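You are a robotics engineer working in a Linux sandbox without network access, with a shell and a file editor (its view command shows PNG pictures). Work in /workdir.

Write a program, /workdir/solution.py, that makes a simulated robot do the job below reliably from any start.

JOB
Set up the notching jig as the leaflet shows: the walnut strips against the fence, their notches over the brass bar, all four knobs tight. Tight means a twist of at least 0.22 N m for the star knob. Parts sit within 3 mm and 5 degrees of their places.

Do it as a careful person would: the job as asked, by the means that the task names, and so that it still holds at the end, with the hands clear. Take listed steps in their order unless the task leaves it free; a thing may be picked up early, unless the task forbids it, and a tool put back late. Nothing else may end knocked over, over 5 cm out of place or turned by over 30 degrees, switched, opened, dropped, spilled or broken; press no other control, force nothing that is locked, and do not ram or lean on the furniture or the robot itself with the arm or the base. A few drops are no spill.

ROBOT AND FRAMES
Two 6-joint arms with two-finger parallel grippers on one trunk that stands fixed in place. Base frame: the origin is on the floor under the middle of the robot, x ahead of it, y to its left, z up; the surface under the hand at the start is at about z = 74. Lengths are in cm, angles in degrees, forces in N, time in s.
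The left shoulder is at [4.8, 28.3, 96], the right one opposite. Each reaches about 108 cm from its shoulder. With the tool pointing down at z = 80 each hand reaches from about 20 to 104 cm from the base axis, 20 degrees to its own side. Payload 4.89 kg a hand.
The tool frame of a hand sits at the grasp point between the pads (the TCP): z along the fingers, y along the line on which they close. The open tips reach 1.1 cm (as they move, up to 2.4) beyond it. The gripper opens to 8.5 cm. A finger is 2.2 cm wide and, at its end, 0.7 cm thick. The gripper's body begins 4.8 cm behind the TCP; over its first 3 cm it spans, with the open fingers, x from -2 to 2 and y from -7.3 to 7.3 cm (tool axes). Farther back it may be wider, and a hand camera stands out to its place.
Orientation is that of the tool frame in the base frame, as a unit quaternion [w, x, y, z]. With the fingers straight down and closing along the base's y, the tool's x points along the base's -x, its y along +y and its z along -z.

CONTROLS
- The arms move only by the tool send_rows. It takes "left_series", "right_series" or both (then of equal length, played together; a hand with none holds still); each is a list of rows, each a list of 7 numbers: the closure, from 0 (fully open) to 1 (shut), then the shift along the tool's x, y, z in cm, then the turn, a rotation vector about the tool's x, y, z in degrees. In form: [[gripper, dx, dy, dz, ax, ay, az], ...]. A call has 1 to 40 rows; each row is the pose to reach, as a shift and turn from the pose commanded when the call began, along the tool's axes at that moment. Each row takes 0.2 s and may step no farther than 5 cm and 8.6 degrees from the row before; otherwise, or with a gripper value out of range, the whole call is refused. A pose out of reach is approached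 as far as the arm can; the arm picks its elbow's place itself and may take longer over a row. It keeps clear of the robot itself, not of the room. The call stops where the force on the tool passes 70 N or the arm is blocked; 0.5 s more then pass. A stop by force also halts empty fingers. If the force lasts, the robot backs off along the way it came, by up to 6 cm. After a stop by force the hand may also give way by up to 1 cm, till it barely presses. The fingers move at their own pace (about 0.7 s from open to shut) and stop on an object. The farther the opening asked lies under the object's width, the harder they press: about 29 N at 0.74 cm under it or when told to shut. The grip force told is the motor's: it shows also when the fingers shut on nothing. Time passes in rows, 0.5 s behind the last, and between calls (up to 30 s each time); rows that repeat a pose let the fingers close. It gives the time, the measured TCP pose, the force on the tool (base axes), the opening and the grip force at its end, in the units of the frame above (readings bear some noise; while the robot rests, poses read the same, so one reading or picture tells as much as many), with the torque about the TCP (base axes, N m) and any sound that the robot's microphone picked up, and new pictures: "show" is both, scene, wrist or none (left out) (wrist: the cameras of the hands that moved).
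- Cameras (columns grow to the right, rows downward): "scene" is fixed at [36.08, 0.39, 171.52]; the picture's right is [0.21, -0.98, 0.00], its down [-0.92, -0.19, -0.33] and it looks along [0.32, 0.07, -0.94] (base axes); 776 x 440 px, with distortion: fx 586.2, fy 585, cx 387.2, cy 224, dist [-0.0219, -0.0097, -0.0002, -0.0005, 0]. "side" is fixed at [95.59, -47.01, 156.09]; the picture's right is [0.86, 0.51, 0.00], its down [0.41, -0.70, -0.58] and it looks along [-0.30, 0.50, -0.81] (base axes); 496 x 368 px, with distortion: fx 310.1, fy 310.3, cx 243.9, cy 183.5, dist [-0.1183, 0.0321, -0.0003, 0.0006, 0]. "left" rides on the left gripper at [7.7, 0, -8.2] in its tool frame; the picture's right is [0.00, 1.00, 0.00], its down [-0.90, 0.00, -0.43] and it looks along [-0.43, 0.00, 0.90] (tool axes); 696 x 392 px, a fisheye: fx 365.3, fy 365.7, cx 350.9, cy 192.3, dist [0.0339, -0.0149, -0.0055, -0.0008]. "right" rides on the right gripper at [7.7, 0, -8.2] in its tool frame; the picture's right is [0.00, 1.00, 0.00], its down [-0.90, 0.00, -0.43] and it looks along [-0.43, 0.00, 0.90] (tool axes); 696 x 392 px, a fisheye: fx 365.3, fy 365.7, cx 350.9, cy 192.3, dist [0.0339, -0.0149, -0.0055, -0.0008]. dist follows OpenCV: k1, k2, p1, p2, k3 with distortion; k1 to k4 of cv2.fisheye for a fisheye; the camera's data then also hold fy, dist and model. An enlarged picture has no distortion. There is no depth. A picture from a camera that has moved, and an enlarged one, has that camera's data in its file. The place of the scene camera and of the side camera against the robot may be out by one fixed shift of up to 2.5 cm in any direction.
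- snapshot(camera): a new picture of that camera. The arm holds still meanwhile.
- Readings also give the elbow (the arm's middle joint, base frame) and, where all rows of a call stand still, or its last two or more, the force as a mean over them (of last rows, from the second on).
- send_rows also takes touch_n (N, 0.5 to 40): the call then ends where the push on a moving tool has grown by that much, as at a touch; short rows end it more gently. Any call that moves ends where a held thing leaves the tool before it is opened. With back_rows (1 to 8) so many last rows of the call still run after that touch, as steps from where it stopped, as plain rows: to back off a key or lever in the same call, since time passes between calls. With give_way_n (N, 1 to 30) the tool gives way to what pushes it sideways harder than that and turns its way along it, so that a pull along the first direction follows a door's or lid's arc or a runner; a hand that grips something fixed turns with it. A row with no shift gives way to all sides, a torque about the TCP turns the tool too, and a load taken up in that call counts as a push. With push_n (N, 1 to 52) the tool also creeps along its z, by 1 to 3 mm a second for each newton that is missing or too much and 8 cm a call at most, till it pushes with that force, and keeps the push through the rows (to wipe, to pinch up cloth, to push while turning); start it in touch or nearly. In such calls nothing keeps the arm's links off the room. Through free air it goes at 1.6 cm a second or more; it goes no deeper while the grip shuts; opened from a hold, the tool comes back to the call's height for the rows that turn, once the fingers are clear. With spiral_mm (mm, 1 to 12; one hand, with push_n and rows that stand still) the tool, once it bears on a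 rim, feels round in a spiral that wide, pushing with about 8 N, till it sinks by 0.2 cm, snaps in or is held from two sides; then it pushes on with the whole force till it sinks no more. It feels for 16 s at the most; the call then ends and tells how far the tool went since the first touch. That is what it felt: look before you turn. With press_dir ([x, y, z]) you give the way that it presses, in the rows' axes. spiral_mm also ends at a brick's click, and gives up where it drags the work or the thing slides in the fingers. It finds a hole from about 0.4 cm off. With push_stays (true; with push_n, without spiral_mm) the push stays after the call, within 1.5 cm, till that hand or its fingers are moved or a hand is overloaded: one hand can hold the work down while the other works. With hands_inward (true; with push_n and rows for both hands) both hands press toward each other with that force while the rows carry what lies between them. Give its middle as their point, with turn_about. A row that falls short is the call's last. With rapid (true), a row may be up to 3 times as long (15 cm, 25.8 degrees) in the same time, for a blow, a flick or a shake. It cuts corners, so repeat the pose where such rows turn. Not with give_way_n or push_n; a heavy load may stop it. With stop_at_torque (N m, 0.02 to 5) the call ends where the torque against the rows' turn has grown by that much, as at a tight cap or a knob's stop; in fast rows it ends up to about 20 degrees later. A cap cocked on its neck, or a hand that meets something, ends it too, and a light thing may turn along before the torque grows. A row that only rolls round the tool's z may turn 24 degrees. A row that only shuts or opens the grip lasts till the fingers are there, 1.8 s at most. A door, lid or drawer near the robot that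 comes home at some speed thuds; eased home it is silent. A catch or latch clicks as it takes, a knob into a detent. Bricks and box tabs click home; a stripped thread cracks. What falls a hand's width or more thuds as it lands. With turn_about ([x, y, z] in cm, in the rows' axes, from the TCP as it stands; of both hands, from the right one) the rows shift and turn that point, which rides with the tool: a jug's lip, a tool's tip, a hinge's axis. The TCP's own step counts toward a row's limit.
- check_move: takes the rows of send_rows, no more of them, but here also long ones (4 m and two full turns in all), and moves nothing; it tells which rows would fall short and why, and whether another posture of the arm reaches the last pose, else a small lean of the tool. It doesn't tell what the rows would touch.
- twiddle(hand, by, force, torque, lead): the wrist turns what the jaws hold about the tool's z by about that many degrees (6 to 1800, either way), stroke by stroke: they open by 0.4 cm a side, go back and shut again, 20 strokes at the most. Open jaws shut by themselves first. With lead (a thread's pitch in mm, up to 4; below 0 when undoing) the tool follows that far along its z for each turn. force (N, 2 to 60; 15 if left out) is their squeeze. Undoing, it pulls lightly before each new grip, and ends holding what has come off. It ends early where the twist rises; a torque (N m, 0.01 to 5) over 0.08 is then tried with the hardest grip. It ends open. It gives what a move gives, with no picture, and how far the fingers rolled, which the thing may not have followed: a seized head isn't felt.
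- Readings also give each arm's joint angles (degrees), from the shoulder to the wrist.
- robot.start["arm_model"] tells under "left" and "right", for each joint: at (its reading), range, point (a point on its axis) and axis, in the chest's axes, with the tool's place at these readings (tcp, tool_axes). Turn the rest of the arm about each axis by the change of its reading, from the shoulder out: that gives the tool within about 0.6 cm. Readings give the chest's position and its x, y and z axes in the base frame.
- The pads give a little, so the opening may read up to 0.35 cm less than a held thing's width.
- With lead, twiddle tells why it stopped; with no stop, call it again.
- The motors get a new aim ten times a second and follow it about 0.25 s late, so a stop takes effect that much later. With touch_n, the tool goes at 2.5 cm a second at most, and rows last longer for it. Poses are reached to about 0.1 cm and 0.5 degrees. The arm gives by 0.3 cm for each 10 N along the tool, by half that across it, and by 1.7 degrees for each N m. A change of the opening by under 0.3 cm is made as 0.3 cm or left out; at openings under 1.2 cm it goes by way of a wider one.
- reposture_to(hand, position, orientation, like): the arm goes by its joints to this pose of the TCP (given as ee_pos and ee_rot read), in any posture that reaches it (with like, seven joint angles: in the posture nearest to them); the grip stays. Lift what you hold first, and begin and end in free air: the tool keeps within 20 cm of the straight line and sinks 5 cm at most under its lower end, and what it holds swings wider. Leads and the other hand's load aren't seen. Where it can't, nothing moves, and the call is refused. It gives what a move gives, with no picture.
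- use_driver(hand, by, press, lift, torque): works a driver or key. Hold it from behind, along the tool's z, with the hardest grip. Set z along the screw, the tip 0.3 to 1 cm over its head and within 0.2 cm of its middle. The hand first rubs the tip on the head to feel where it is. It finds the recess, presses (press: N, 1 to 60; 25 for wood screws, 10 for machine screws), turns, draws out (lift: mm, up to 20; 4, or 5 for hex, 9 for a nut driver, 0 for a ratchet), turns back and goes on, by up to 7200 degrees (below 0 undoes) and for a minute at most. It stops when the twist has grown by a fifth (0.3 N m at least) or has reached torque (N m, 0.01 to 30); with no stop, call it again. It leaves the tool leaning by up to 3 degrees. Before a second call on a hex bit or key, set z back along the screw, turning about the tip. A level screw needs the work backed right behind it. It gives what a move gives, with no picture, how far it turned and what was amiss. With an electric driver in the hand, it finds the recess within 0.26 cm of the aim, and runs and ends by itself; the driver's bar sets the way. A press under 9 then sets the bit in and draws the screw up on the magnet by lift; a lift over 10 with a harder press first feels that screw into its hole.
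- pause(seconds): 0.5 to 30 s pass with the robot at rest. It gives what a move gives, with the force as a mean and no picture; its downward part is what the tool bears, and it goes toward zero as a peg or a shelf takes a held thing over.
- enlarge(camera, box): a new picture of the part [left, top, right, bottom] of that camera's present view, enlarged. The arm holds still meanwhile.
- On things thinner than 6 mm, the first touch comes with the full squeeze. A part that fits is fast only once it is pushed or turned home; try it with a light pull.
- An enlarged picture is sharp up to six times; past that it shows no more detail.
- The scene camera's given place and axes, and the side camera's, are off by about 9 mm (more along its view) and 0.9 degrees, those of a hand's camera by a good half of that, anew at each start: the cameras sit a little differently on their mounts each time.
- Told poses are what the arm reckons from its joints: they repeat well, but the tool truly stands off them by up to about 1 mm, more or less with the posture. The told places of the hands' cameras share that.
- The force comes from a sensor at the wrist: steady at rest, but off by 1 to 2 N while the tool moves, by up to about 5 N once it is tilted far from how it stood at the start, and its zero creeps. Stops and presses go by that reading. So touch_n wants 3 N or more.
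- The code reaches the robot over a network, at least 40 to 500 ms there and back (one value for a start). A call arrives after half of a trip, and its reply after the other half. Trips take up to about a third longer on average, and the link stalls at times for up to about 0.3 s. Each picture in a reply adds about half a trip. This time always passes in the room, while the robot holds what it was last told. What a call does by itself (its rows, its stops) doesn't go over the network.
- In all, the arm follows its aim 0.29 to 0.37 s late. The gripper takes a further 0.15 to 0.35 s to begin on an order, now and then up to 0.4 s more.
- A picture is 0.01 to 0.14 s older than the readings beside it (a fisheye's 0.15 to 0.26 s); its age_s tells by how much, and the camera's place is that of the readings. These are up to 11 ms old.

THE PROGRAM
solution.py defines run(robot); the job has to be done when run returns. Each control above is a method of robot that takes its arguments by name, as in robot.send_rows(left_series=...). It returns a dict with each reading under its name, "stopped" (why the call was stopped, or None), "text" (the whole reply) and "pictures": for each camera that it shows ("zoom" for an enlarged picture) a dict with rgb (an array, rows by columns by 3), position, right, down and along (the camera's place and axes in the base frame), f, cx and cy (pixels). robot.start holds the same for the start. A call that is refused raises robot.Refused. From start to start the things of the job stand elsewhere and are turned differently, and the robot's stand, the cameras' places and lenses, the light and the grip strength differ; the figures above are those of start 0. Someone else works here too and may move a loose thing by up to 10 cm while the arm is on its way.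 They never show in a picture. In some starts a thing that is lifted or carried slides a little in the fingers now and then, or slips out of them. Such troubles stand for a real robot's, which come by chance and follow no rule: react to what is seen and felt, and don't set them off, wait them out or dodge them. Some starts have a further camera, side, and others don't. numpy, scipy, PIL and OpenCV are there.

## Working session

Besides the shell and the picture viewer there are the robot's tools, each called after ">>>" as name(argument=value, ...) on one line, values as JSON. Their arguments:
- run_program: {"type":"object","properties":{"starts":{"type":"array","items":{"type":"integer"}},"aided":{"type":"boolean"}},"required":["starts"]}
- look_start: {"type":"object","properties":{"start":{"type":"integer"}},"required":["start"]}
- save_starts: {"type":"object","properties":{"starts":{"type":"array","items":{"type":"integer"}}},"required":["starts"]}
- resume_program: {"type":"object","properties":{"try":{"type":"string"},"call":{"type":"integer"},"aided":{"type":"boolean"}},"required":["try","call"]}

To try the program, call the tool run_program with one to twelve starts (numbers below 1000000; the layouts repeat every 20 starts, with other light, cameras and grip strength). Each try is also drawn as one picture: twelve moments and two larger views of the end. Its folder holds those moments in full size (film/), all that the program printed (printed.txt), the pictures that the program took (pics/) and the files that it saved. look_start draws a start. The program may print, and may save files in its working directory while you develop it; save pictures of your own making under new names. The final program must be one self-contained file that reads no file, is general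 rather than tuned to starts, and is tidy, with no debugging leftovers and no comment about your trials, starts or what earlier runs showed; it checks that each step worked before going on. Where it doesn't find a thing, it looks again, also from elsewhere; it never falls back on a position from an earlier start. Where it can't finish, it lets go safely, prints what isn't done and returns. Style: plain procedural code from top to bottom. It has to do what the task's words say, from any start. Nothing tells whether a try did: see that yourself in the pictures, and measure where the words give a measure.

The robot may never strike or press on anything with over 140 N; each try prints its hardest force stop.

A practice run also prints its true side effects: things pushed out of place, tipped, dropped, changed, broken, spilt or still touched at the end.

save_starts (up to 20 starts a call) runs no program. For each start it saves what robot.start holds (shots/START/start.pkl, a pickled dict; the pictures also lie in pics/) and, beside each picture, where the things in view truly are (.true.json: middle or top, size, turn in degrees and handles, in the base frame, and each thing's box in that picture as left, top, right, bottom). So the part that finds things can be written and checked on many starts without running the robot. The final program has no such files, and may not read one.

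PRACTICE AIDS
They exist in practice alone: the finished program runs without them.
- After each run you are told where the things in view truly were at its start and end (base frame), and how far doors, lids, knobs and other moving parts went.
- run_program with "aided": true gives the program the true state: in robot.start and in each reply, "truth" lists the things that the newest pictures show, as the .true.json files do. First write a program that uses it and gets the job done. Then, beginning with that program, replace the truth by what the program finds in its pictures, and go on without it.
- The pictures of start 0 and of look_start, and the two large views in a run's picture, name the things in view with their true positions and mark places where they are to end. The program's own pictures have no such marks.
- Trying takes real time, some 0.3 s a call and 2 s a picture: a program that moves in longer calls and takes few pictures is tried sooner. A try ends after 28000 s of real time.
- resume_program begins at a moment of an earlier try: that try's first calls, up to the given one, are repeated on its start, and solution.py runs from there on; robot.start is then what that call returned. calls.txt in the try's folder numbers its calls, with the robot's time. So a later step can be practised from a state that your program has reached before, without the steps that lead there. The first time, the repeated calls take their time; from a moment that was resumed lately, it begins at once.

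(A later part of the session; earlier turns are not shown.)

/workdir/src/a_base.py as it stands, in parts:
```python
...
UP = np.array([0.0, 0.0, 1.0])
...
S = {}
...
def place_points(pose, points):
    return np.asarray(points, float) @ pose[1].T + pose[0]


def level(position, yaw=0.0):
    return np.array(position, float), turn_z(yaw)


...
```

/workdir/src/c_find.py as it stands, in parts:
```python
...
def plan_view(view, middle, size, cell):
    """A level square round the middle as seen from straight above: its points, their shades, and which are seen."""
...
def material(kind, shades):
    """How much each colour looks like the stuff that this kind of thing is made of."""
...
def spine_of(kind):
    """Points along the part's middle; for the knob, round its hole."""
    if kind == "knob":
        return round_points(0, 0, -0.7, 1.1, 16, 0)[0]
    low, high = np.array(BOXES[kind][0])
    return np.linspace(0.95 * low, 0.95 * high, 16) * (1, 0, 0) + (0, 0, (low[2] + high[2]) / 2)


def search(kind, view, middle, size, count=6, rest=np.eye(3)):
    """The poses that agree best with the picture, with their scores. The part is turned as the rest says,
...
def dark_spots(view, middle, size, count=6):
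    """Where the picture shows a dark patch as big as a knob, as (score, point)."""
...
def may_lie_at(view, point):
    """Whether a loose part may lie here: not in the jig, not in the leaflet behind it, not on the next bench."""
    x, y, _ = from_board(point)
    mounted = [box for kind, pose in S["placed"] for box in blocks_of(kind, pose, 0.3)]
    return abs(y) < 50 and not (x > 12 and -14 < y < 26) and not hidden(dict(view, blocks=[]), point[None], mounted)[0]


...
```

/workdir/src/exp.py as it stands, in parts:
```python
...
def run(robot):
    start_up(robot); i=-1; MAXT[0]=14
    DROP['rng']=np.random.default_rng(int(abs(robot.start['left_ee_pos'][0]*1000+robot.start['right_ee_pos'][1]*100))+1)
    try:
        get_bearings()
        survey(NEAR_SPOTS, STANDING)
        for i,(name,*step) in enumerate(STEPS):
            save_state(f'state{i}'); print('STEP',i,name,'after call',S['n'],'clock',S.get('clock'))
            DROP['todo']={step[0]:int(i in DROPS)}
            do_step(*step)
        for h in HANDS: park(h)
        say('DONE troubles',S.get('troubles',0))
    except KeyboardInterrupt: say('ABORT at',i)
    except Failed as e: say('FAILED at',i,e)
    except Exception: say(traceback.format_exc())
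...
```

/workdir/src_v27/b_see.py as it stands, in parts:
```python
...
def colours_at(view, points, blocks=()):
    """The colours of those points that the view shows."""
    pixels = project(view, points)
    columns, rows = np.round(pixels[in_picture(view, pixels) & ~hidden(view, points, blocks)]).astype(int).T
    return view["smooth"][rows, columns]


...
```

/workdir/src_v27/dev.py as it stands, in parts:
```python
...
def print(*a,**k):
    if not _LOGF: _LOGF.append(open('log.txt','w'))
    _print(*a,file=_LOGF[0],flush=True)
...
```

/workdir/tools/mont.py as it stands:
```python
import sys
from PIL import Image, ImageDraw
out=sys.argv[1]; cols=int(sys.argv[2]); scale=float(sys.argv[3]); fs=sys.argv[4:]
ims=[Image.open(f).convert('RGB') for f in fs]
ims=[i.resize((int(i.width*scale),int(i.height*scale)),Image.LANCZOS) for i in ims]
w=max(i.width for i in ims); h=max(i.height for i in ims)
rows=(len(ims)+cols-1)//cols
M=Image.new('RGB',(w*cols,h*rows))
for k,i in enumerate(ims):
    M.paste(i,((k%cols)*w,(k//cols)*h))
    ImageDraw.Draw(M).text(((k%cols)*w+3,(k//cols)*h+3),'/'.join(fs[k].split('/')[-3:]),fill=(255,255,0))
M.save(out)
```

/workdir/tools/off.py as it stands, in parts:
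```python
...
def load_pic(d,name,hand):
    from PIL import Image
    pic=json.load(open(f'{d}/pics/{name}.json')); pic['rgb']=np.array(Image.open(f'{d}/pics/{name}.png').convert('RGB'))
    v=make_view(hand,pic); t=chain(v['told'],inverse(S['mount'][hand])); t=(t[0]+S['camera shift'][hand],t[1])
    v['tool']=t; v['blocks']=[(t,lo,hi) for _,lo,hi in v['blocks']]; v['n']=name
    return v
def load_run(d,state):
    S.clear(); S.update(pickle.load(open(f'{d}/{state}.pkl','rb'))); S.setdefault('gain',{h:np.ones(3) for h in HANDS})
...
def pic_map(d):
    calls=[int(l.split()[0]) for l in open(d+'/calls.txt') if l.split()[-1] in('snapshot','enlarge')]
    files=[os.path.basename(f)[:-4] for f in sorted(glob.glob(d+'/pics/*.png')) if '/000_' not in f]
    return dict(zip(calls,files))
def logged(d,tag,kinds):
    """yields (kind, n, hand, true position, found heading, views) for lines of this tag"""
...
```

```bash
cd /workdir; for s in 160 161 162 163; do echo "== $s"; grep -E "^(STEP|DROP|Trouble|The |look|still|check|FAILED)" runs/028_start$s/log.txt | sed -E 's/ +/ /g; s/after call//' | grep -vE "^still.*q=0.[89]|^still.*q=1" | cut -c1-135 | tail -n +8; done
```

```text
== 160
look #107 knob [ 77.13 -16.31 76.38] y51.45 t[0.44 0.93] q=0.83 [1. 0.44] ERR[ 0.13 0.09 -0.02] -1
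DROPPING knob 0.0
Trouble: dropped on purpose.
look #129 knob [74.09 14.55 83.02] y-0.01 t[ 0.15 25.9 ] q=0.04 [0.19 0.17] ERR[-3.61 31.05 6.62] 11
look #136 knob [ 83.62 -22.61 76.44] y43.58 t[-0.25 0.94] q=0.85 [ 1. -0.25] ERR[ 0.12 -0.01 0.04] 1
check #182 knob [75.13 14.16 81.59] y23.87 t[-0.04 0.01] q=0.85 d=[ 0.02 -0.02 0.02] y0.27 t[-0.03 0.01] 0.95 ERR[ 0.13 0.06 -0.01] -0
STEP 2 a knob on the fence  182 clock 482.9
look #188 knob [ 71.68 -22.49 76.42] y1.66 t[-0.43 1.45] q=0.85 [ 1. -0.43] ERR[0.08 0.01 0.02] 1
still #190 knob [ 71.68 -22.49 76.42] y1.66 t[-0.43 1.45] q=0.79 ERR[0.08 0.01 0.02] 1
DROPPING knob 0.3
Trouble: dropped on purpose.
look #210 knob [74.22 -8.55 82.63] y-1.10 t[-0.35 25.07] q=0.04 [ 0.19 -0.39] ERR[3.02 6.15 5.53] 20
look #216 knob [ 70.16 -14.28 76.17] y-124.79 t[83.92 14.41] q=0.61 [ 0.95 84.91] ERR[-1.04 0.42 -0.93] 16
still #218 knob [ 70.16 -14.28 76.17] y-124.79 t[83.92 14.41] q=0.45 ERR[-1.04 0.42 -0.93] 16
Trouble: there is no room for the fingers round the knob.
look #232 knob [74.29 -8.4 82.46] y1.13 t[ 0.02 24.57] q=0.04 [0.16 0.02] ERR[3.29 6.3 5.36] 17
look #238 knob [ 77.8 -16.4 76.4] y49.30 t[0.08 0.32] q=0.85 [1. 0.08] ERR[0.1 0.1 0. ] 0
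check #288 knob [75.15 -8.29 81.65] y4.47 t[0.12 0.23] q=0.84 d=[ 0.02 -0. 0.08] y0.83 t[0.12 0.24] 0.94 ERR[0.05 0.01 0.05] 0
STEP 3 the brass bar  288 clock 808.8
look #295 bar [48.81 25.88 75.63] y49.15 t[-0.42 0.32] q=0.91 [ 0.99 -0.42] ERR[ 0.11 0.08 -0.02] 0
DROPPING bar 0.02
Trouble: dropped on purpose.
look #317 bar [69.77 2.87 78.08] y0.06 t[ 0.1 -0.18] q=0.25 [0.42 0.1 ] ERR[ 21.27 -26.23 2.33] -90
look #324 bar [48.02 29.87 74.85] y-57.81 t[-60.8 -77.86] q=0.86 [ 0.95 -90.87] ERR[-0.48 0.77 -0.9 ] 32
look #348 bar [63.89 2.77 77.67] y90.42 t[ 1.68 -0.86] q=0.87 [0.98 1.68] ERR[ 0.09 -0.03 0.02] 0
check #369 bar [69.95 2.9 76.96] y-0.32 t[0.11 0.1 ] q=0.95 d=[0.03 0.04 0.19] y-0.39 t[0.11 0.1 ] 1.0 ERR[0.05 0. 0.11] -0
STEP 4 strip 1  369 clock 1015.7
look #376 strip [69.57 34.25 76.62] y-179.96 t[-0.23 0.05] q=0.90 [ 0.96 -0.23] ERR[ 0.07 0.05 -0.08] 0
Trouble: the left hand was stopped: stopped in row 4 (left hand): the held thing left the tool; the commanded pose is now the measured 
look #394 strip [71.87 2.2 77.94] y89.94 t[1.81 0.45] q=0.13 [0.24 1.81] ERR[ 2.37 -21.2 1.24] 90
look #401 strip [69.42 34.23 76.67] y-179.86 t[-0.55 -0.05] q=0.87 [ 0.96 -0.55] ERR[ 0.12 0.03 -0.03] 0
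check #425 strip [72.67 2.92 78. ] y90.08 t[-0.44 0.09] q=0.97 d=[0.04 0.04 0.03] y0.01 t[-0.43 0.1 ] 1.0 ERR[0.07 0.02 0. ] 0
STEP 5 strip 2  425 clock 1153.0
look #431 strip [69.58 30.64 76.68] y-180.00 t[-0.61 -0.02] q=0.88 [ 0.96 -0.61] ERR[ 0.08 0.04 -0.02] 0
DROPPING strip 0.35
Trouble: dropped on purpose.
look #453 strip [71.96 2.75 77.95] y90.11 t[-27.84 -0.11] q=0.72 [ 0.97 -27.84] ERR[-0.64 -0.15 -0.05] 0
check #464 strip [71.97 2.8 77.97] y90.18 t[ 0.24 -0.09] q=0.49 d=[-0.1 0.02 0. ] y0.09 t[ 0.24 -0.08] 0.59 ERR[-0.63 -0.1 -0.03] 0
check #475 strip [71.96 2.93 77.97] y90.22 t[ 0.17 -0.18] q=0.46 d=[0.04 0.03 0.01] y0.13 t[ 0.18 -0.17] 0.58 ERR[-0.64 0.03 -0.03] 0
The strip is not in its place yet.
look #482 strip [72.39 2.8 78.63] y89.61 t[0.21 1.14] q=0.70 [0.94 0.21] ERR[-0.21 -0.1 0.63] -0
still #484 strip [72.39 2.8 78.63] y89.61 t[0.21 1.14] q=0.16 ERR[-0.21 -0.1 0.63] -0
Trouble: the strip is no longer where it was seen.
look #496 strip [72.4 2.85 78.62] y89.21 t[0.07 2.11] q=0.67 [0.95 0.07] ERR[-0.2 -0.05 0.62] -1
still #498 strip [72.4 2.85 78.62] y89.21 t[0.07 2.11] q=0.00 ERR[-0.2 -0.05 0.62] -1
Trouble: the strip is no longer where it was seen.
look #510 strip [72.42 2.83 78.58] y89.83 t[-0.11 0.81] q=0.66 [ 0.95 -0.11] ERR[-0.18 -0.07 0.58] -0
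still #512 strip [72.42 2.83 78.58] y89.83 t[-0.11 0.81] q=0.17 ERR[-0.18 -0.07 0.58] -0
Trouble: the strip is no longer where it was seen.
look #524 strip [71.93 2.91 78.05] y90.13 t[-1.3 -0.05] q=0.57 [ 0.68 -1.3 ] ERR[-0.67 0.01 0.05] 0
check #535 strip [71.96 2.77 78.01] y90.19 t[ 0.16 -0.17] q=0.45 d=[-0.12 0.04 0.04] y0.13 t[ 0.16 -0.14] 0.59 ERR[-0.64 -0.13 0.01] 0
check #546 strip [71.96 2.87 78.02] y90.11 t[0.06 0.03] q=0.46 d=[-0.04 0.04 0.05] y0.02 t[0.07 0.07] 0.59 ERR[-0.64 -0.03 0.02] 0
The strip is not in its place yet.
FAILED at 5 six attempts came to nothing
== 161
look #102 knob [70.08 19.29 82.7 ] y0.29 t[ 0.46 24.75] q=0.03 [0.18 0.51] ERR[ 7.38 13.99 4.3 ] 1
look #111 knob [ 89.69 -17.15 76.37] y22.79 t[-0.31 0.15] q=0.89 [ 1. -0.31] ERR[-0.01 -0.05 -0.03] -0
check #158 knob [71.11 18.94 81.53] y-63.13 t[-0.04 -0.35] q=0.92 d=[-0.02 0.04 -0.03] y-0.01 t[-0.04 -0.35] 0.93 ERR[ 0.01 0.04 -0.07]
STEP 2 a knob on the fence  158 clock 394.6
look #164 knob [ 76.03 -13.71 76.38] y15.43 t[-0.49 0.19] q=0.90 [ 1. -0.49] ERR[ 0.03 -0.01 -0.02] 0
still #166 knob [ 76.03 -13.71 76.38] y15.43 t[-0.49 0.19] q=0.00 ERR[ 5.23 -1.31 -0.02] 0
Trouble: the knob is no longer where it was seen.
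look #178 knob [70.03 -3.55 82.89] y-7.60 t[-0.36 24.09] q=0.06 [ 0.18 -0.4 ] ERR[-0.77 8.85 6.49] -23
look #184 knob [ 70.79 -12.37 76.33] y15.74 t[-0.3 0.26] q=0.89 [ 1. -0.3] ERR[-0.01 0.03 -0.07] 1
DROPPING knob 0.0
Trouble: dropped on purpose.
look #206 knob [69.76 -3.47 82.89] y1.48 t[-0.43 -1.05] q=0.05 [ 0.16 -0.43] ERR[-0.94 8.93 6.49] -13
look #212 knob [ 70.76 -12.41 76.28] y13.80 t[-0.62 -0.51] q=0.85 [ 1. -0.62] ERR[ 0.06 -0.01 -0.12] -0
check #259 knob [70.97 -3.51 81.6 ] y13.31 t[-0.04 0.4 ] q=0.95 d=[0.01 0.03 0.04] y0.21 t[-0.04 0.4 ] 0.94 ERR[-0.03 -0.01 -0. ] 0
STEP 3 the brass bar  259 clock 687.2
look #266 bar [43.46 23.1 75.76] y64.33 t[-0.84 1.16] q=0.87 [ 0.99 -0.84] ERR[-0.04 -0. 0.11] -1
DROPPING bar 0.48
Trouble: dropped on purpose.
look #288 bar [65.61 7.56 76.67] y-0.21 t[0.15 0.11] q=0.26 [0.41 0.15] ERR[11.61 -7.04 1.52] 32
look #295 bar [54.75 14.11 74.11] y-121.60 t[ 0.31 130.41] q=0.87 [ 0.97 92.99] ERR[ 0.75 -0.49 -1.04] -90
look #319 bar [59.78 7.62 77.67] y89.94 t[ 1.31 -0.69] q=0.90 [0.97 1.31] ERR[-0.02 0.02 0.02] -0
check #339 bar [65.9 7.66 76.82] y-0.00 t[0.22 0.22] q=0.93 d=[ 0.09 -0.03 0.06] y0.27 t[0.22 0.22] 1.0 ERR[ 0. -0.04 -0.03] -0
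STEP 4 strip 1  339 clock 872.0
look #346 strip [64.51 35.57 76.68] y-179.98 t[-0.02 -0.06] q=0.89 [ 0.97 -0.02] ERR[ 0.01 -0.03 -0.02] 0
Trouble: something is in the way in front of the strips.
look #382 strip [65.02 7.68 77.94] y89.78 t[-0.44 0.18] q=0.98 [ 0.99 -0.44] ERR[ 0.02 -0.02 -0.06] -0
Trouble: something is in the way in front of the strips.
look #397 strip [65.01 7.66 77.98] y89.84 t[-0.4 0.04] q=0.97 [ 0.99 -0.4 ] ERR[ 0.01 -0.04 -0.02] -0
Trouble: something is in the way in front of the strips.
look #412 strip [65. 7.67 77.98] y89.85 t[-0.34 -0.17] q=0.97 [ 0.99 -0.34] ERR[-0. -0.03 -0.02] -0
Trouble: something is in the way in front of the strips.
look #427 strip [65.03 7.66 77.94] y89.81 t[-0.36 0.07] q=0.99 [ 0.99 -0.36] ERR[ 0.03 -0.04 -0.06] -0
Trouble: something is in the way in front of the strips.
look #442 strip [65.01 7.66 77.96] y89.81 t[-0.35 0.1 ] q=0.98 [ 0.99 -0.35] ERR[ 0.01 -0.04 -0.04] -0
Trouble: something is in the way in front of the strips.
FAILED at 4 six attempts came to nothing
== 162
look #104 knob [68.42 -0.75 82.5 ] y-1.36 t[ 0.44 -1.05] q=0.05 [0.21 0.44] ERR[1.52 2.35 3.6 ] 30
look #113 knob [ 82.79 -40.09 76.34] y-6.44 t[-0.49 -0.05] q=0.85 [ 0.95 -0.49] ERR[-0.01 0.01 -0.06] -0
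check #160 knob [70.98 -0.99 81.56] y15.47 t[-0.18 0.03] q=0.89 d=[ 0.03 -0.02 -0. ] y-0.30 t[-0.19 0.03] 0.95 ERR[-0.02 0.01 -0.04] 0
STEP 2 a knob on the fence  160 clock 382.8
look #166 knob [ 72.26 -32.24 76.35] y-6.66 t[-0.15 0.84] q=0.91 [ 1. -0.15] ERR[-0.04 -0.04 -0.05] 0
DROPPING knob 0.48
Trouble: dropped on purpose.
look #188 knob [ 70.15 -23.32 82.55] y-10.74 t[-0.42 25.06] q=0.05 [ 0.18 -0.47] ERR[ 3.35 -20.22 3.65] 19
look #194 knob [ 66.65 -44.79 76.32] y9.38 t[-0.64 -0.12] q=0.85 [ 0.98 -0.64] ERR[ 0.05 0.01 -0.08] 0
Trouble: the right hand was stopped: stopped in row 8 (right hand): the held thing left the tool; the commanded pose is now the measure
look #213 knob [ 69.98 -23.44 82.14] y-0.85 t[-0.03 -0.75] q=0.04 [ 0.16 -0.03] ERR[ 2.58 17.26 5.74] 3
look #219 knob [ 67.4 -40.63 76.32] y56.46 t[-0.51 0.43] q=0.85 [ 1. -0.51] ERR[ 0. 0.07 -0.08] 0
check #266 knob [ 70.88 -23.38 81.51] y-122.92 t[0.2 0.04] q=0.92 d=[-0.03 0.02 -0.04] y-0.36 t[0.2 0.04] 0.94 ERR[-0.02 0.02 -0.09] 0
STEP 3 the brass bar  266 clock 684.0
look #273 bar [41.27 7.65 75.6 ] y139.66 t[ 0.06 -0.62] q=0.82 [0.94 0.06] ERR[-0.03 0.05 -0.05] -0
DROPPING bar 0.0
Trouble: dropped on purpose.
look #295 bar [ 65.78 -11.57 75.83] y0.02 t[-29.99 0.23] q=0.39 [ 0.4 -29.99] ERR[ 24.48 -19.37 0.18] 31
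look #302 bar [41.25 7.88 75.62] y149.31 t[0.27 0.12] q=0.79 [0.9 0.27] ERR[-0.05 0.08 -0.03] 0
check #322 bar [ 65.62 -12.17 77. ] y-0.16 t[-0.04 0. ] q=0.93 d=[-0.05 0. 0.25] y-0.03 t[-0.05 0.01] 1.0 ERR[-0.08 0.03 0.15] -0
STEP 4 strip 1  322 clock 802.3
look #328 strip [64.46 19.22 76.64] y-179.98 t[-0.03 -0.25] q=0.91 [ 0.97 -0.03] ERR[-0.04 0.02 -0.06] 0
Trouble: the strip does not go into its place.
look #369 strip [ 67.67 -12.23 77.91] y90.06 t[ 0.7 -0.17] q=0.23 [0.37 0.7 ] ERR[ 3.17 -20.63 1.21] -90
look #376 strip [64.46 12. 76.69] y0.02 t[0.76 0.26] q=0.92 [0.92 0.76] ERR[-0.04 -0. -0.01] 0
Trouble: the strip does not go into its place.
look #417 strip [ 67.68 -12.32 77.94] y90.05 t[ 0.52 -0.31] q=0.22 [0.37 0.52] ERR[ 3.18 -20.72 1.24] -90
look #424 strip [64.42 12.01 76.64] y-0.17 t[-0.19 0.16] q=0.87 [ 0.97 -0.19] ERR[ 0.02 0.01 -0.06] -0
Trouble: the strip does not go into its place.
look #465 strip [ 67.4 -14.24 78.65] y89.80 t[-0.6 0.13] q=0.22 [ 0.39 -0.6 ] ERR[ 2.9 -22.64 1.95] 90
look #472 strip [64.48 12.03 76.72] y179.61 t[ 1.02 -0.15] q=0.88 [0.98 1.02] ERR[-0.02 0.03 0.02] -0
Trouble: the strip does not go into its place.
look #513 strip [ 67.73 -14.63 77.81] y90.11 t[-0.57 -0.5 ] q=0.24 [ 0.4 -0.57] ERR[ 3.23 -23.03 1.11] -90
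look #520 strip [64.41 11.99 76.63] y-0.04 t[-0.48 0.12] q=0.92 [ 0.99 -0.48] ERR[ 0.01 -0.01 -0.07] -0
Trouble: the strip does not go into its place.
look #561 strip [ 67.75 -14.99 77.74] y89.90 t[ 0. -0.01] q=0.26 [0.4 0. ] ERR[ 3.25 -23.39 1.04] 90
look #568 strip [64.44 19.14 76.6 ] y-0.05 t[-0.15 0.14] q=0.95 [ 0.93 -0.15] ERR[-0.06 0.04 -0.1 ] -0
Trouble: the strip does not go into its place.
FAILED at 4 six attempts came to nothing
== 163
Trouble: dropped on purpose.
look #106 knob [80.9 -2.2 81.25] y10.75 t[0.05 0.41] q=0.03 [0.19 0.05] ERR[ 1.1 5.5 -0.35] -8
look #115 knob [ 75.19 -44.65 76.39] y57.49 t[1.05 0.86] q=0.86 [1. 1.05] ERR[-0.01 0.05 -0.01] 0
check #162 knob [81.02 -1.05 81.53] y14.19 t[-0.18 0.04] q=0.92 d=[ 0.02 0.01 -0.01] y0.34 t[-0.18 0.04] 0.95 ERR[-0.08 0.05 -0.07] 0
STEP 2 a knob on the fence  162 clock 436.5
look #168 knob [ 86.66 -42.57 76.37] y39.42 t[-0.51 0.7 ] q=0.85 [ 1. -0.51] ERR[-0.04 0.03 -0.03] -1
still #170 knob [ 86.66 -42.57 76.37] y39.42 t[-0.51 0.7 ] q=0.78 ERR[-0.04 0.03 -0.03] -1
Trouble: the fingers missed the knob.
look #184 knob [ 82.66 -24.09 82.35] y15.29 t[ 1.44 -0.53] q=0.08 [0.32 1.44] ERR[0.96 9.31 5.95] 26
look #190 knob [ 81.68 -33.39 76.37] y-10.47 t[-0.32 0.48] q=0.88 [ 1. -0.32] ERR[-0.02 0.01 -0.03] 1
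still #192 knob [ 81.68 -33.39 76.37] y-10.47 t[-0.32 0.48] q=0.71 ERR[-0.02 0.01 -0.03] 1
DROPPING knob 0.2
Trouble: dropped on purpose.
look #212 knob [ 81.23 -23.51 82.55] y32.44 t[-0.57 0.46] q=0.07 [ 0.25 -0.57] ERR[ 1.43 -15.71 0.95] 13
look #218 knob [ 78.03 -37.94 76.38] y-11.65 t[-0.17 0.42] q=0.86 [ 1. -0.17] ERR[-0.07 -0.04 -0.02] 0
still #220 knob [ 78.03 -37.94 76.38] y-11.65 t[-0.17 0.42] q=0.71 ERR[-0.07 -0.04 -0.02] 0
check #264 knob [ 80.93 -23.49 81.58] y-3.38 t[-0.12 0.39] q=0.93 d=[0. 0.02 0.03] y0.35 t[-0.12 0.39] 0.94 ERR[-0.07 0.01 -0.02] -0
STEP 3 the brass bar  264 clock 751.3
look #271 bar [57.45 13.3 76.27] y90.20 t[0.72 0.45] q=0.94 [1. 0.72] ERR[-0.05 0. -0.08] 0
Trouble: the left hand was stopped: stopped in row 4 (left hand): the held thing left the tool; the commanded pose is now the measured 
look #290 bar [ 76.28 -12.27 77.15] y-0.09 t[0.14 0.26] q=0.25 [0.47 0.14] ERR[ 18.28 -25.57 0.8 ] 89
look #297 bar [58.9 13.46 75.13] y-113.19 t[ 23.95 -115.89] q=0.89 [ 0.98 92.01] ERR[ 0.9 0.16 -1.22] -24
Trouble: the left hand was stopped: stopped in row 4 (left hand): the held thing left the tool; the commanded pose is now the measured 
look #317 bar [ 76.84 -12.27 77.18] y-0.16 t[0.27 0.22] q=0.25 [0.5 0.27] ERR[ 19.24 -25.67 0.83] 90
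look #324 bar [57.88 12.56 75.36] y-147.26 t[ 6.65 126.26] q=0.87 [ 0.98 92.09] ERR[ 0.28 -0.84 -0.99] -57
look #347 bar [ 69.82 -12.27 77.65] y89.98 t[ 1.04 -0.32] q=0.96 [0.97 1.04] ERR[-0.08 0.03 0. ] -0
check #367 bar [ 75.75 -12.29 76.88] y-0.23 t[0.15 0.11] q=0.90 d=[-0.01 0.03 0.14] y-0.01 t[0.14 0.11] 1.0 ERR[-0.05 0.01 0.03] -0
STEP 4 strip 1  367 clock 1009.7
look #374 strip [74.47 8.38 76.65] y0.06 t[-0.16 -0.01] q=0.80 [ 0.98 -0.16] ERR[-0.03 -0.02 -0.05] 0
check #398 strip [ 78.55 -12.3 77.9 ] y89.71 t[-0.49 0.17] q=0.95 d=[ 0.02 -0.03 -0.04] y-0.20 t[-0.49 0.17] 1.0 ERR[-0.05 0. -0.1 ] -0
STEP 5 strip 2  398 clock 1082.5
look #404 strip [74.47 11.96 76.64] y0.04 t[0.84 0.2 ] q=0.94 [0.98 0.84] ERR[-0.03 -0.04 -0.06] 0
DROPPING strip 0.22
Trouble: dropped on purpose.
look #426 strip [ 78.19 -12.41 78.66] y89.41 t[0.31 0.49] q=0.74 [0.94 0.31] ERR[-0.41 -0.11 0.66] -1
still #428 strip [ 78.19 -12.41 78.66] y89.41 t[0.31 0.49] q=0.37 ERR[-0.41 -0.11 0.66] -1
still #433 strip [ 78.19 -12.41 78.66] y89.41 t[0.31 0.49] q=0.30 ERR[-0.41 -0.11 0.66] -1
Trouble: the strip is no longer where it was seen.
look #445 strip [ 78.2 -12.42 78.61] y89.80 t[-0.31 -0.31] q=0.74 [ 0.94 -0.31] ERR[-0.4 -0.12 0.61] -0
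still #447 strip [ 78.2 -12.42 78.61] y89.80 t[-0.31 -0.31] q=0.31 ERR[-0.4 -0.12 0.61] -0
still #452 strip [ 78.2 -12.42 78.61] y89.80 t[-0.31 -0.31] q=0.00 ERR[-0.4 -0.12 0.61] -0
Trouble: the strip is no longer where it was seen.
look #464 strip [ 78.17 -12.05 78.69] y89.74 t[ 0.78 -0.24] q=0.72 [0.92 0.78] ERR[-0.43 0.25 0.69] -0
still #466 strip [ 78.17 -12.05 78.69] y89.74 t[ 0.78 -0.24] q=0.30 ERR[-0.43 0.25 0.69] -0
still #471 strip [ 78.17 -12.05 78.69] y89.74 t[ 0.78 -0.24] q=0.22 ERR[-0.43 0.25 0.69] -0
Trouble: the strip is no longer where it was seen.
look #483 strip [ 78.22 -12.4 78.58] y89.82 t[ 0.22 -0.38] q=0.71 [0.94 0.22] ERR[-0.38 -0.1 0.58] -0
still #485 strip [ 78.22 -12.4 78.58] y89.82 t[ 0.22 -0.38] q=0.26 ERR[-0.38 -0.1 0.58] -0
Trouble: the strip is no longer where it was seen.
look #497 strip [ 78.22 -12.39 78.59] y89.41 t[-0.27 0.52] q=0.72 [ 0.94 -0.27] ERR[-0.38 -0.09 0.59] -1
still #499 strip [ 78.22 -12.39 78.59] y89.41 t[-0.27 0.52] q=0.27 ERR[-0.38 -0.09 0.59] -1
Trouble: the strip is no longer where it was seen.
FAILED at 5 six attempts came to nothing
```

```bash
cd /workdir; for s in 161 162 163; do echo == $s; awk '/DROPPING/{c++} c==1' runs/028_start$s/log.txt | grep -v TRUE | sed -n '1,22p' | grep -E "DROP|seen|send|look" | sed -E 's/ F\[.*//' | cut -c1-130; done; ls runs/028_start161/pics | sed -n '1,3p'; cat tools/off.py
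```

```text
== 161
DROPPING knob 0.6
  #88 185.8 send r  p[68.19  5.61 85.65] y17.9 l0.3
  #90 189.3 send r  p[68.19  5.61 85.65] y17.9 l0.3
  #93 191.4 send r  p[68.19  5.61 85.65] y17.9 l0.3
  #94 193.1 send r  p[68.18  5.58 89.6 ] y17.9 l0.3
  #95 196.9 send r  p[ 49.96 -46.03 103.91] y0.1 l0.2
  #96 197.9 send l  p[ 49.99  45.95 103.98] y0.3 l0.1
  #97 201.5 send l  p[64.39  7.81 97.64] y-0.1 l0.1
  #99 209.0 send l {'touch_n': 8} p[71.65 17.9  90.07] y-65.3 l0.2
  #101 213.1 send l {'touch_n': 8} p[72.04 19.64 90.  ] y34.2 l0.3
look #102 knob [70.08 19.29 82.7 ] y0.29 t[ 0.46 24.75] q=0.03  [0.18 0.51] ERR[ 7.38 13.99  4.3 ] 1
seen knob [(1.0, [68.0, 6.0]), (0.74, [90.0, -17.0]), (0.73, [76.0, -14.0]), (0.61, [72.0, -25.0]), (0.54, [59.0, 45.0]), (0.46, [
  #103 217.9 send l  p[ 49.92  45.95 104.04] y0.1 l0.3
  #104 222.0 send r  p[ 68.63   5.65 107.97] y-0.0 l9.9
  #106 225.7 send r  p[ 86.49 -17.07  97.16] y0.1 l0.0
  #108 232.5 send r {'touch_n': 8} p[ 90.92 -16.93  84.78] y9.6 l0.1
  #110 236.5 send r {'touch_n': 8} p[ 89.28 -16.08  84.82] y110.2 l0.1
look #111 knob [ 89.69 -17.15  76.37] y22.79 t[-0.31  0.15] q=0.89  [ 1.   -0.31] ERR[-0.01 -0.05 -0.03] -0
  #112 246.6 send r {'touch_n': 8} p[ 89.65 -17.12  81.69] y82.7 l0.4
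== 162
DROPPING knob 0.98
  #90 185.2 send r  p[70.92 -1.89 85.64] y21.8 l0.2
  #92 188.5 send r  p[70.92 -1.89 85.64] y21.8 l0.2
  #95 190.3 send r  p[70.91 -1.89 85.64] y21.8 l0.2
  #96 191.8 send r  p[70.93 -1.92 89.66] y21.8 l0.2
  #97 195.1 send r  p[ 49.96 -46.03 103.74] y0.0 l0.4
  #98 196.0 send l  p[ 50.06  46.05 104.02] y0.1 l0.1
  #99 200.3 send l  p[ 64.39 -12.16  97.63] y0.2 l0.1
  #101 207.6 send l {'touch_n': 8} p[71.59 -2.13 89.94] y-65.7 l0.1
  #103 211.4 send l {'touch_n': 8} p[72.14 -0.31 89.98] y34.2 l0.1
look #104 knob [68.42 -0.75 82.5 ] y-1.36 t[ 0.44 -1.05] q=0.05  [0.21 0.44] ERR[1.52 2.35 3.6 ] 30
seen knob [(1.0, [71.0, -2.0]), (0.75, [67.0, -45.0]), (0.74, [73.0, -32.0]), (0.72, [83.0, -40.0]), (0.56, [68.0, 1.0]), (0.54, [
  #105 215.6 send l  p[ 71.19  -1.95 107.76] y0.2 l10.0
  #107 219.2 send l  p[ 50.15  46.08 103.9 ] y-0.1 l0.3
  #108 221.3 send r  p[ 67.27 -44.87  97.35] y0.1 l10.1
  #110 231.2 send r {'touch_n': 8} p[ 83.86 -39.9   84.71] y9.6 l0.1
  #112 235.0 send r {'touch_n': 8} p[ 82.17 -38.94  84.72] y110.4 l0.3
look #113 knob [ 82.79 -40.09  76.34] y-6.44 t[-0.49 -0.05] q=0.85  [ 0.95 -0.49] ERR[-0.01  0.01 -0.06] -0
  #114 245.4 send r {'touch_n': 8} p[ 82.84 -40.04  81.66] y53.3 l0.6
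== 163
DROPPING knob 0.8
  #92 217.2 send r  p[79.72 -7.77 85.67] y18.2 l0.5
  #94 221.0 send r  p[79.72 -7.77 85.68] y18.2 l0.5
  #97 223.9 send r  p[79.72 -7.77 85.68] y18.2 l0.5
  #98 225.6 send r  p[79.67 -7.85 89.71] y18.2 l0.5
  #99 229.3 send r  p[ 50.1  -46.06 104.04] y0.2 l0.4
  #100 230.6 send l  p[ 50.02  45.93 103.86] y0.2 l0.1
  #101 236.0 send l  p[ 74.15 -12.25  97.49] y0.2 l0.2
  #103 244.0 send l {'touch_n': 8} p[81.64 -2.25 89.98] y-65.7 l0.2
  #105 248.5 send l {'touch_n': 8} p[82.03 -0.32 90.01] y34.1 l0.3
look #106 knob [80.9  -2.2  81.25] y10.75 t[0.05 0.41] q=0.03  [0.19 0.05] ERR[ 1.1   5.5  -0.35] -8
seen knob [(1.0, [80.0, -8.0]), (0.74, [75.0, -45.0]), (0.73, [87.0, -43.0]), (0.72, [82.0, -33.0]), (0.5, [69.0, 25.0])]
  #107 254.8 send l  p[ 49.88  46.01 103.53] y0.2 l0.5
  #108 259.4 send r  p[ 79.01  -9.24 107.66] y-0.1 l9.2
  #110 264.1 send r  p[ 75.74 -44.78  97.15] y-0.1 l10.3
  #112 271.1 send r {'touch_n': 8} p[ 76.03 -45.69  84.68] y-49.8 l0.5
  #114 275.6 send r {'touch_n': 8} p[ 76.   -43.9   84.72] y49.5 l0.1
look #115 knob [ 75.19 -44.65  76.39] y57.49 t[1.05 0.86] q=0.86  [1.   1.05] ERR[-0.01  0.05 -0.01] 0
  #116 288.2 send r {'touch_n': 8} p[ 75.09 -44.69  81.71] y-62.1 l0.4
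000_left.json
000_left.png
000_right.json
import sys,pickle,json,glob,time,types
src=''.join(open(f).read() for f in sorted(glob.glob('/workdir/src/[a-z]_*.py')))+open('/workdir/src/dev.py').read()
exec(compile(src,'all','exec'),globals()); print=_print
def load_shot(s):
    st=pickle.load(open(f'/workdir/shots/{s}/start.pkl','rb'))
    seen={}
    for f in glob.glob(f'/workdir/shots/{s}/pics/*.true.json'):
        for t in json.load(open(f))['things']: seen[(t['name'],tuple(t['centre']))]=t
    start_up(types.SimpleNamespace(start=st))
    return st,[true_pose(t) for t in seen.values()]
def load_survey(s):
    st,tr=load_shot(s)
    S.clear(); S.update(pickle.load(open(f'/workdir/runs/012_start{s}/survey.pkl','rb'))); S['gain']={h:np.ones(3) for h in HANDS}
    for _,a,b in S['views']:
        for v in (a,b): v['smooth']=cv2.GaussianBlur(v['rgb'].astype(np.float32),(0,0),0.8)
    return [t for t in tr if t[0]]
def load_cases(s,run='019'):
    st,tr=load_shot(s%10 if s%20<10 else 0)
    S.clear(); S.update(pickle.load(open(f'/workdir/runs/{run}_start{s}/cases.pkl','rb'))); S['gain']=pickle.load(open('/tmp/gains.pkl','rb')).get(f'{run}_start{s}',S.get('gain'))
    for c in S['cases']:
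        for v in c[4]: v['smooth']=cv2.GaussianBlur(np.float32(v['rgb']*S['gain'][v['camera']]),(0,0),0.8)
    return S['cases']

def load_pic(d,name,hand):
    from PIL import Image
    pic=json.load(open(f'{d}/pics/{name}.json')); pic['rgb']=np.array(Image.open(f'{d}/pics/{name}.png').convert('RGB'))
    v=make_view(hand,pic); t=chain(v['told'],inverse(S['mount'][hand])); t=(t[0]+S['camera shift'][hand],t[1])
    v['tool']=t; v['blocks']=[(t,lo,hi) for _,lo,hi in v['blocks']]; v['n']=name
    return v
def load_run(d,state):
    S.clear(); S.update(pickle.load(open(f'{d}/{state}.pkl','rb'))); S.setdefault('gain',{h:np.ones(3) for h in HANDS})
import re,os
def pic_map(d):
    calls=[int(l.split()[0]) for l in open(d+'/calls.txt') if l.split()[-1] in('snapshot','enlarge')]
    files=[os.path.basename(f)[:-4] for f in sorted(glob.glob(d+'/pics/*.png')) if '/000_' not in f]
    return dict(zip(calls,files))
def logged(d,tag,kinds):
    """yields (kind, n, hand, true position, found heading, views) for lines of this tag"""
    pm=pic_map(d); step=0; hand=None
    for l in open(d+'/log.txt'):
        m=re.match(r'STEP (\d+)',l)
        if m: step=int(m.group(1))
        m=re.match(r'  #\d+ \S+ send (.)',l)
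        if m: hand={'l':'left','r':'right'}[m.group(1)]
        m=re.match(tag+r' #(\d+) (\w+) \[([^\]]*)\] y(\S+) t\[([^\]]*)\].*ERR\[([^\]]*)\]',l)
        if m and m.group(2) in kinds:
            n=int(m.group(1)); load_run(d,f'state{step}')
            p=np.array(m.group(3).split(),float); e=np.array(m.group(6).split(),float)
            ns=[k for k in pm if k<=n][-(3 if tag=='look' else 1):]
            if n not in pm: continue
            yield m.group(2),n,hand,p-e,float(m.group(4)),[load_pic(d,pm[k],hand) for k in ns],l
```

```bash
cd /workdir; cat > /tmp/pm.py <<'EOF'
import sys
sys.path.insert(0,'/workdir/tools')
from off import *
for a in sys.argv[1:]:
    d,n=a.split('#'); d='/workdir/runs/'+d.replace(':','_start')
    print(d+'/pics/'+pic_map(d)[int(n)]+'.png',end=' ')
EOF
python3 tools/mont.py /tmp/m.png 2 0.9 $(python3 /tmp/pm.py 028:161#105 028:162#106 028:163#109 028:160#215)
```

```text
Traceback (most recent call last):
  File "/tmp/pm.py", line 6, in <module>
    print(d+'/pics/'+pic_map(d)[int(n)]+'.png',end=' ')
                     ~~~~~~~~~~^^^^^^^^
KeyError: 215
```

View /tmp/m.png

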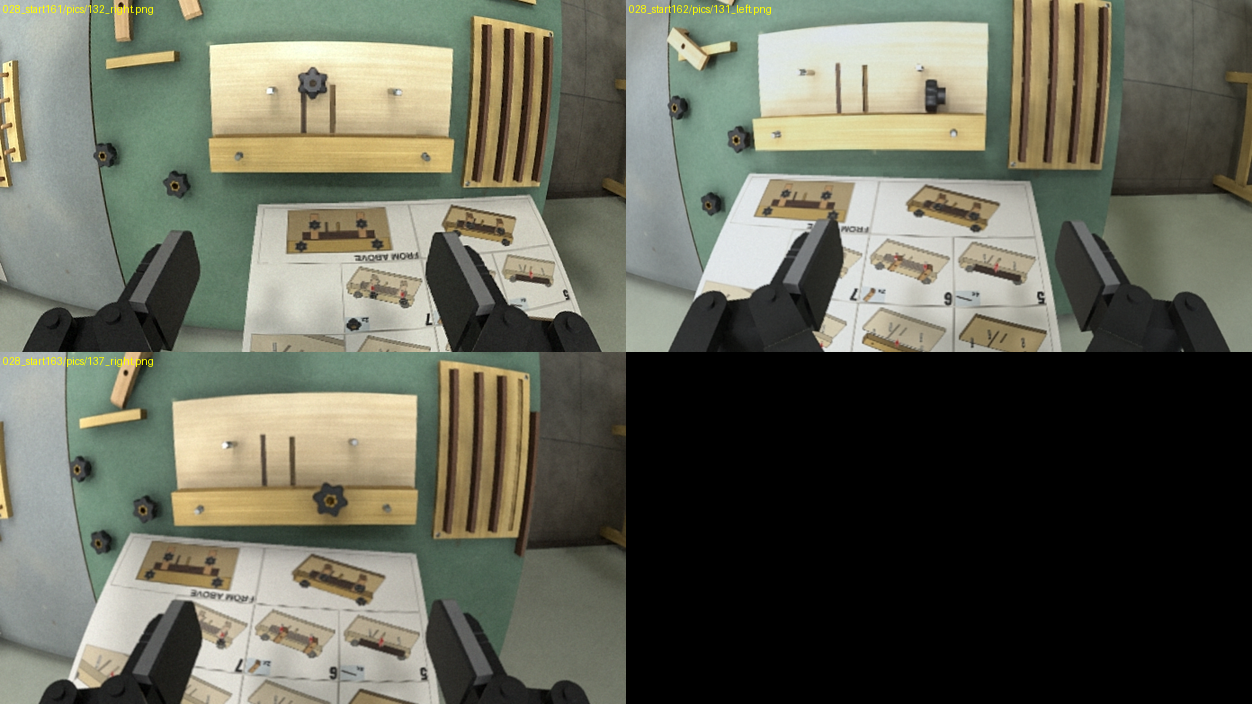

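```bash
cd /workdir; cat > /tmp/k1.py <<'EOF'
import sys
sys.path.insert(0,'/workdir/tools')
from off import *
for s,n,hand,spot,st in((161,105,'right',(68,6,85.6),1),(162,106,'left',(71,-2,85.6),1),(163,109,'right',(80,-8,85.6),1)):
    d=f'/workdir/runs/028_start{s}'; load_run(d,f'state{st}')
    v=load_pic(d,pic_map(d)[n],hand); spot=np.array(spot,float)
    floor=np.array([spot[0],spot[1],76.])
    print(s,S['gain'][hand],[(round(a,2),p.round(1).tolist(),may_lie_at(v,p)) for a,p in dark_spots(v,floor+UP,13)[:3]])
    points,shades,seen=plan_view(v,floor+UP,16,0.12)
    cv2.imwrite(f'/tmp/k{s}.png',np.hstack([np.uint8(np.clip(np.exp(shades)-15,0,255))[...,::-1],np.uint8(255*material('knob',shades))[...,None].repeat(3,2)]))
    dark=shades[...,1]<np.log(100); r,g,b=shades[dark].T
    print(np.percentile(2*g-r-b,[20,50,80]),np.percentile(r-b,[20,50,80]))
EOF
python3 /tmp/k1.py; python3 tools/mont.py /tmp/m.png 3 0.8 /tmp/k16[123].png
```

```text
161 [1.04 1.   0.98] [(0.38, [83.9, -0.5, 77.0], False), (0.32, [63.0, 5.2, 77.0], True), (0.29, [81.4, 6.2, 77.0], False)]
[0.06 0.33 0.35] [0.02 0.04 0.26]
162 [1.05 1.   0.93] [(0.38, [67.1, -3.4, 77.0], True), (0.3, [78.8, 6.0, 77.0], False), (0.29, [78.5, -10.2, 77.0], False)]
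[-0.    0.11  0.32] [0.05 0.28 0.54]
163 [1.04 1.   0.95] [(0.58, [80.6, -7.7, 77.0], False), (0.33, [95.9, -4.6, 77.0], False), (0.3, [89.6, 0.2, 77.0], False)]
[0.08 0.3  0.33] [0.03 0.08 0.44]
```

View /tmp/m.png

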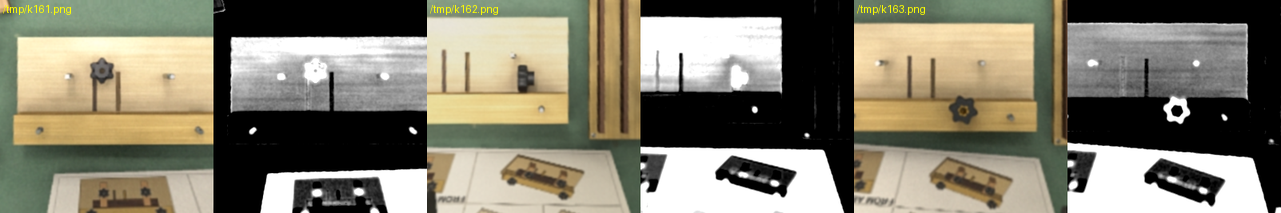

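```bash
cd /workdir; grep -c "^Trouble.*left the tool" runs/0{17,18,20,21,25,27,28}_start*/log.txt 2>/dev/null | sed 's/runs.//; s/.log.txt//' | tr '\n' ' '; echo; for f in runs/0{17,18,20,21,25,27,28}_start*/log.txt; do grep -B1 -H "^  #.*left the tool" $f | sed -E "s/runs.//; s/.log.txt//; s/ F\[.*g([0-9.]+)\/[0-9.]+/ g\1/; s/stopped in (row [0-9]+).*/\1/; s/\{[^}]*\}//" | cut -c1-110; done | head -50
cat > /tmp/k2.py <<'EOF'
import sys
sys.path.insert(0,'/workdir/tools')
from off import *
for d in sorted(glob.glob('/workdir/runs/02[578]_start*')):
    K=[];B=[]
    for kind,n,hand,p,yaw,views,l in logged(d,'look',('knob',)):
        if float(re.search(r'q=(\S+)',l).group(1))<0.75: continue
        K+=[np.median(colours_at(v,place_points(level(p),spine_of('knob')))[:,1]) for v in views]
    load_run(d,'state0'); pm=pic_map(d)
    for n in list(pm)[:8]:
        v=load_pic(d,pm[n],'right'); c=np.log(colours_at(v,place_points(S['board'],[(x,y,0) for x in range(-7,8) for y in range(-14,15)]))+15)
        B+=list(np.exp(c[material('knob',c)>0.4,1])-15)
    print(d[-12:],'knob',np.percentile(K,[0,50,100]).round(),'neutral board',len(B),np.percentile(B or [0],[10,50]).round())
EOF
python3 /tmp/k2.py
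```

```text
017_start0:0 017_start1:0 017_start2:0 017_start3:1 017_start5:0 017_start8:1 018_start0:0 018_start3:0 018_start7:0 020_start4:0 020_start40:0 020_start41:0 020_start42:0 020_start43:2 020_start45:0 020_start48:0 020_start6:0 020_start64:0 020_start66:0 020_start7:0 020_start9:0 021_start4:0 021_start40:0 025_start102:0 025_start124:0 025_start145:0 025_start40:0 025_start43:0 025_start45:0 027_start126:0 027_start128:2 027_start145:0 027_start7:0 028_start160:2 028_start161:0 028_start162:1 028_start163:2 
017_start3-  #252 522.9 send l  p[74.7  21.67 80.02] y-0.5 l0.1 g0.72 
017_start3:  #253 524.2 send l  p[74.74 21.02 85.5 ] y-2.4 l0.1 g0.0 row 4
017_start8-  #304 735.4 send r  p[ 69.67 -38.4   80.42] y-178.9 l0.4 g2.31 
017_start8:  #305 736.3 send r  p[ 69.66 -38.39  81.05] y-178.7 l0.6 g0.0 row 1
020_start43-  #275 583.4 send l  p[70.3   8.33 80.14] y-0.1 l0.2 g0.67 
020_start43:  #276 585.1 send l  p[70.54  7.62 85.61] y-4.1 l0.3 g0.0 row 4
--
020_start43-  #352 714.0 send r  p[ 75.26 -44.72  79.32] y-62.8 l0.2 g3.44 
020_start43:  #353 715.5 send r  p[ 75.19 -43.4   85.7 ] y-59.9 l0.4 g0.08 row 4
027_start128-  #315 1056.2 send l  p[52.65 14.68 77.72] y47.6 l0.1 g0.59 
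027_start128:  #316 1057.8 send l  p[52.65 14.68 79.46] y47.6 l0.1 g0.0 row 4
--
027_start128-  #341 1114.2 send l  p[52.79 14.84 79.34] y47.2 l0.6 g0.59 
027_start128:  #342 1115.8 send l  p[53.37 14.13 85.66] y46.0 l0.6 g0.0 row 4
028_start160-  #57 128.6 send r  p[55.02  3.18 78.92] y86.7 l0.2 g4.2 
028_start160:  #58 130.7 send r  p[61.8   3.13 85.28] y87.7 l0.3 g0.0 heard: thud | row 7
--
028_start160-  #381 1051.2 send l  p[65.57 34.23 78.31] y0.2 l0.3 g0.66 
028_start160:  #382 1053.0 send l  p[65.58 34.24 79.97] y0.2 l0.3 g0.0 row 4
028_start162-  #200 484.9 send r  p[ 66.72 -44.74  79.33] y69.2 l0.6 g3.46 
028_start162:  #201 487.0 send r  p[ 68.67 -35.25  85.38] y40.2 l0.6 g0.0 row 8
028_start163-  #277 787.4 send l  p[57.4  13.3  80.06] y-89.8 l0.7 g0.59 
028_start163:  #278 789.0 send l  p[58.56 11.66 85.67] y-84.0 l0.6 g0.0 row 4
--
028_start163-  #304 854.2 send l  p[58.08 11.5  79.68] y91.1 l0.7 g1.72 
028_start163:  #305 855.8 send l  p[58.17 10.55 87.  ] y86.8 l2.3 g0.0 row 4
025_start102 knob [39. 54. 80.] neutral board 2603 [129. 169.]
025_start124 knob [41. 47. 80.] neutral board 2295 [129. 160.]
025_start145 knob [41. 49. 90.] neutral board 2232 [149. 167.]
/025_start40 knob [43. 49. 88.] neutral board 1997 [128. 171.]
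/025_start43 knob [37. 41. 79.] neutral board 2248 [127. 148.]
/025_start45 knob [43. 49. 71.] neutral board 2165 [142. 165.]
027_start126 knob [45. 53. 82.] neutral board 1737 [151. 173.]
027_start128 knob [49. 54. 84.] neutral board 1980 [160. 183.]
027_start145 knob [48. 52. 90.] neutral board 2274 [147. 167.]
s/027_start7 knob [34. 46. 77.] neutral board 2312 [120. 145.]
028_start160 knob [32. 38. 70.] neutral board 2483 [104. 130.]
028_start161 knob [ 37.  47. 102.] neutral board 2633 [130. 155.]
028_start162 knob [42. 51. 99.] neutral board 2474 [133. 162.]
028_start163 knob [42. 48. 88.] neutral board 2069 [136. 161.]
```

```bash
cd /workdir; grep -A16 "^look #216" runs/028_start160/log.txt | sed -E 's/ T\[[^]]*\]//' | cut -c1-150; grep -A14 "no room" runs/028_start160/log.txt | grep knob; python3 tools/mont.py /tmp/m.png 3 0.6 runs/028_start160/d216_look_knob.jpg runs/028_start160/d218_still_knob.jpg $(python3 /tmp/pm.py 028:160#214)
```

```text
look #216 knob [ 70.16 -14.28  76.17] y-124.79 t[83.92 14.41] q=0.61  [ 0.95 84.91] ERR[-1.04  0.42 -0.93] 16
  #217 589.5 send r {'touch_n': 8} p[ 69.22 -14.05  81.78] y-16.7 l15.3 F[-0.2 -0.2  0.7] g5.11/0.1 
still #218 knob [ 70.16 -14.28  76.17] y-124.79 t[83.92 14.41] q=0.45   ERR[-1.04  0.42 -0.93] 16
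  #219 593.4 send r {'touch_n': 4} p[ 70.14 -14.32  78.27] y-17.1 l15.0 F[0.1 0.  1.1] g5.11/0.1 stopped in row 12 (right hand): TOUCH'
  #220 594.7 send r  p[ 69.19 -14.01  81.73] y-17.1 l15.1 F[ 0.2 -0.3  0.2] g5.11/0.1 
Trouble: there is no room for the fingers round the knob.
   TRUE notching boa [69.5, 2.9, 77.3] -90.0 
   TRUE pine fence [75.1, 3.0, 77.6] -90.0 
   TRUE brass index  [48.7, 25.8, 74.8] 139.0 
   TRUE walnut strip [69.5, 34.2, 75.7] 0.0 
   TRUE walnut strip [69.5, 30.6, 75.7] 0.0 
   TRUE walnut strip [69.5, 27.0, 75.7] 0.0 
   TRUE walnut strip [69.5, 23.4, 75.7] 0.0 
   TRUE hold-down ar [61.8, -24.4, 75.6] -147.0 
   TRUE hold-down ar [47.9, -10.2, 74.8] 14.0 14
   TRUE star knob [75.0, 14.1, 80.4] -66.0 
   TRUE star knob [71.0, -14.7, 75.9] 74.0 90
Trouble: there is no room for the fingers round the knob.
   TRUE star knob [75.0, 14.1, 80.4] -66.0 
   TRUE star knob [71.0, -14.7, 75.9] 74.0 90
   TRUE star knob [77.7, -16.5, 75.2] 79.0 
   TRUE star knob [85.7, -30.7, 75.2] 58.0 
```

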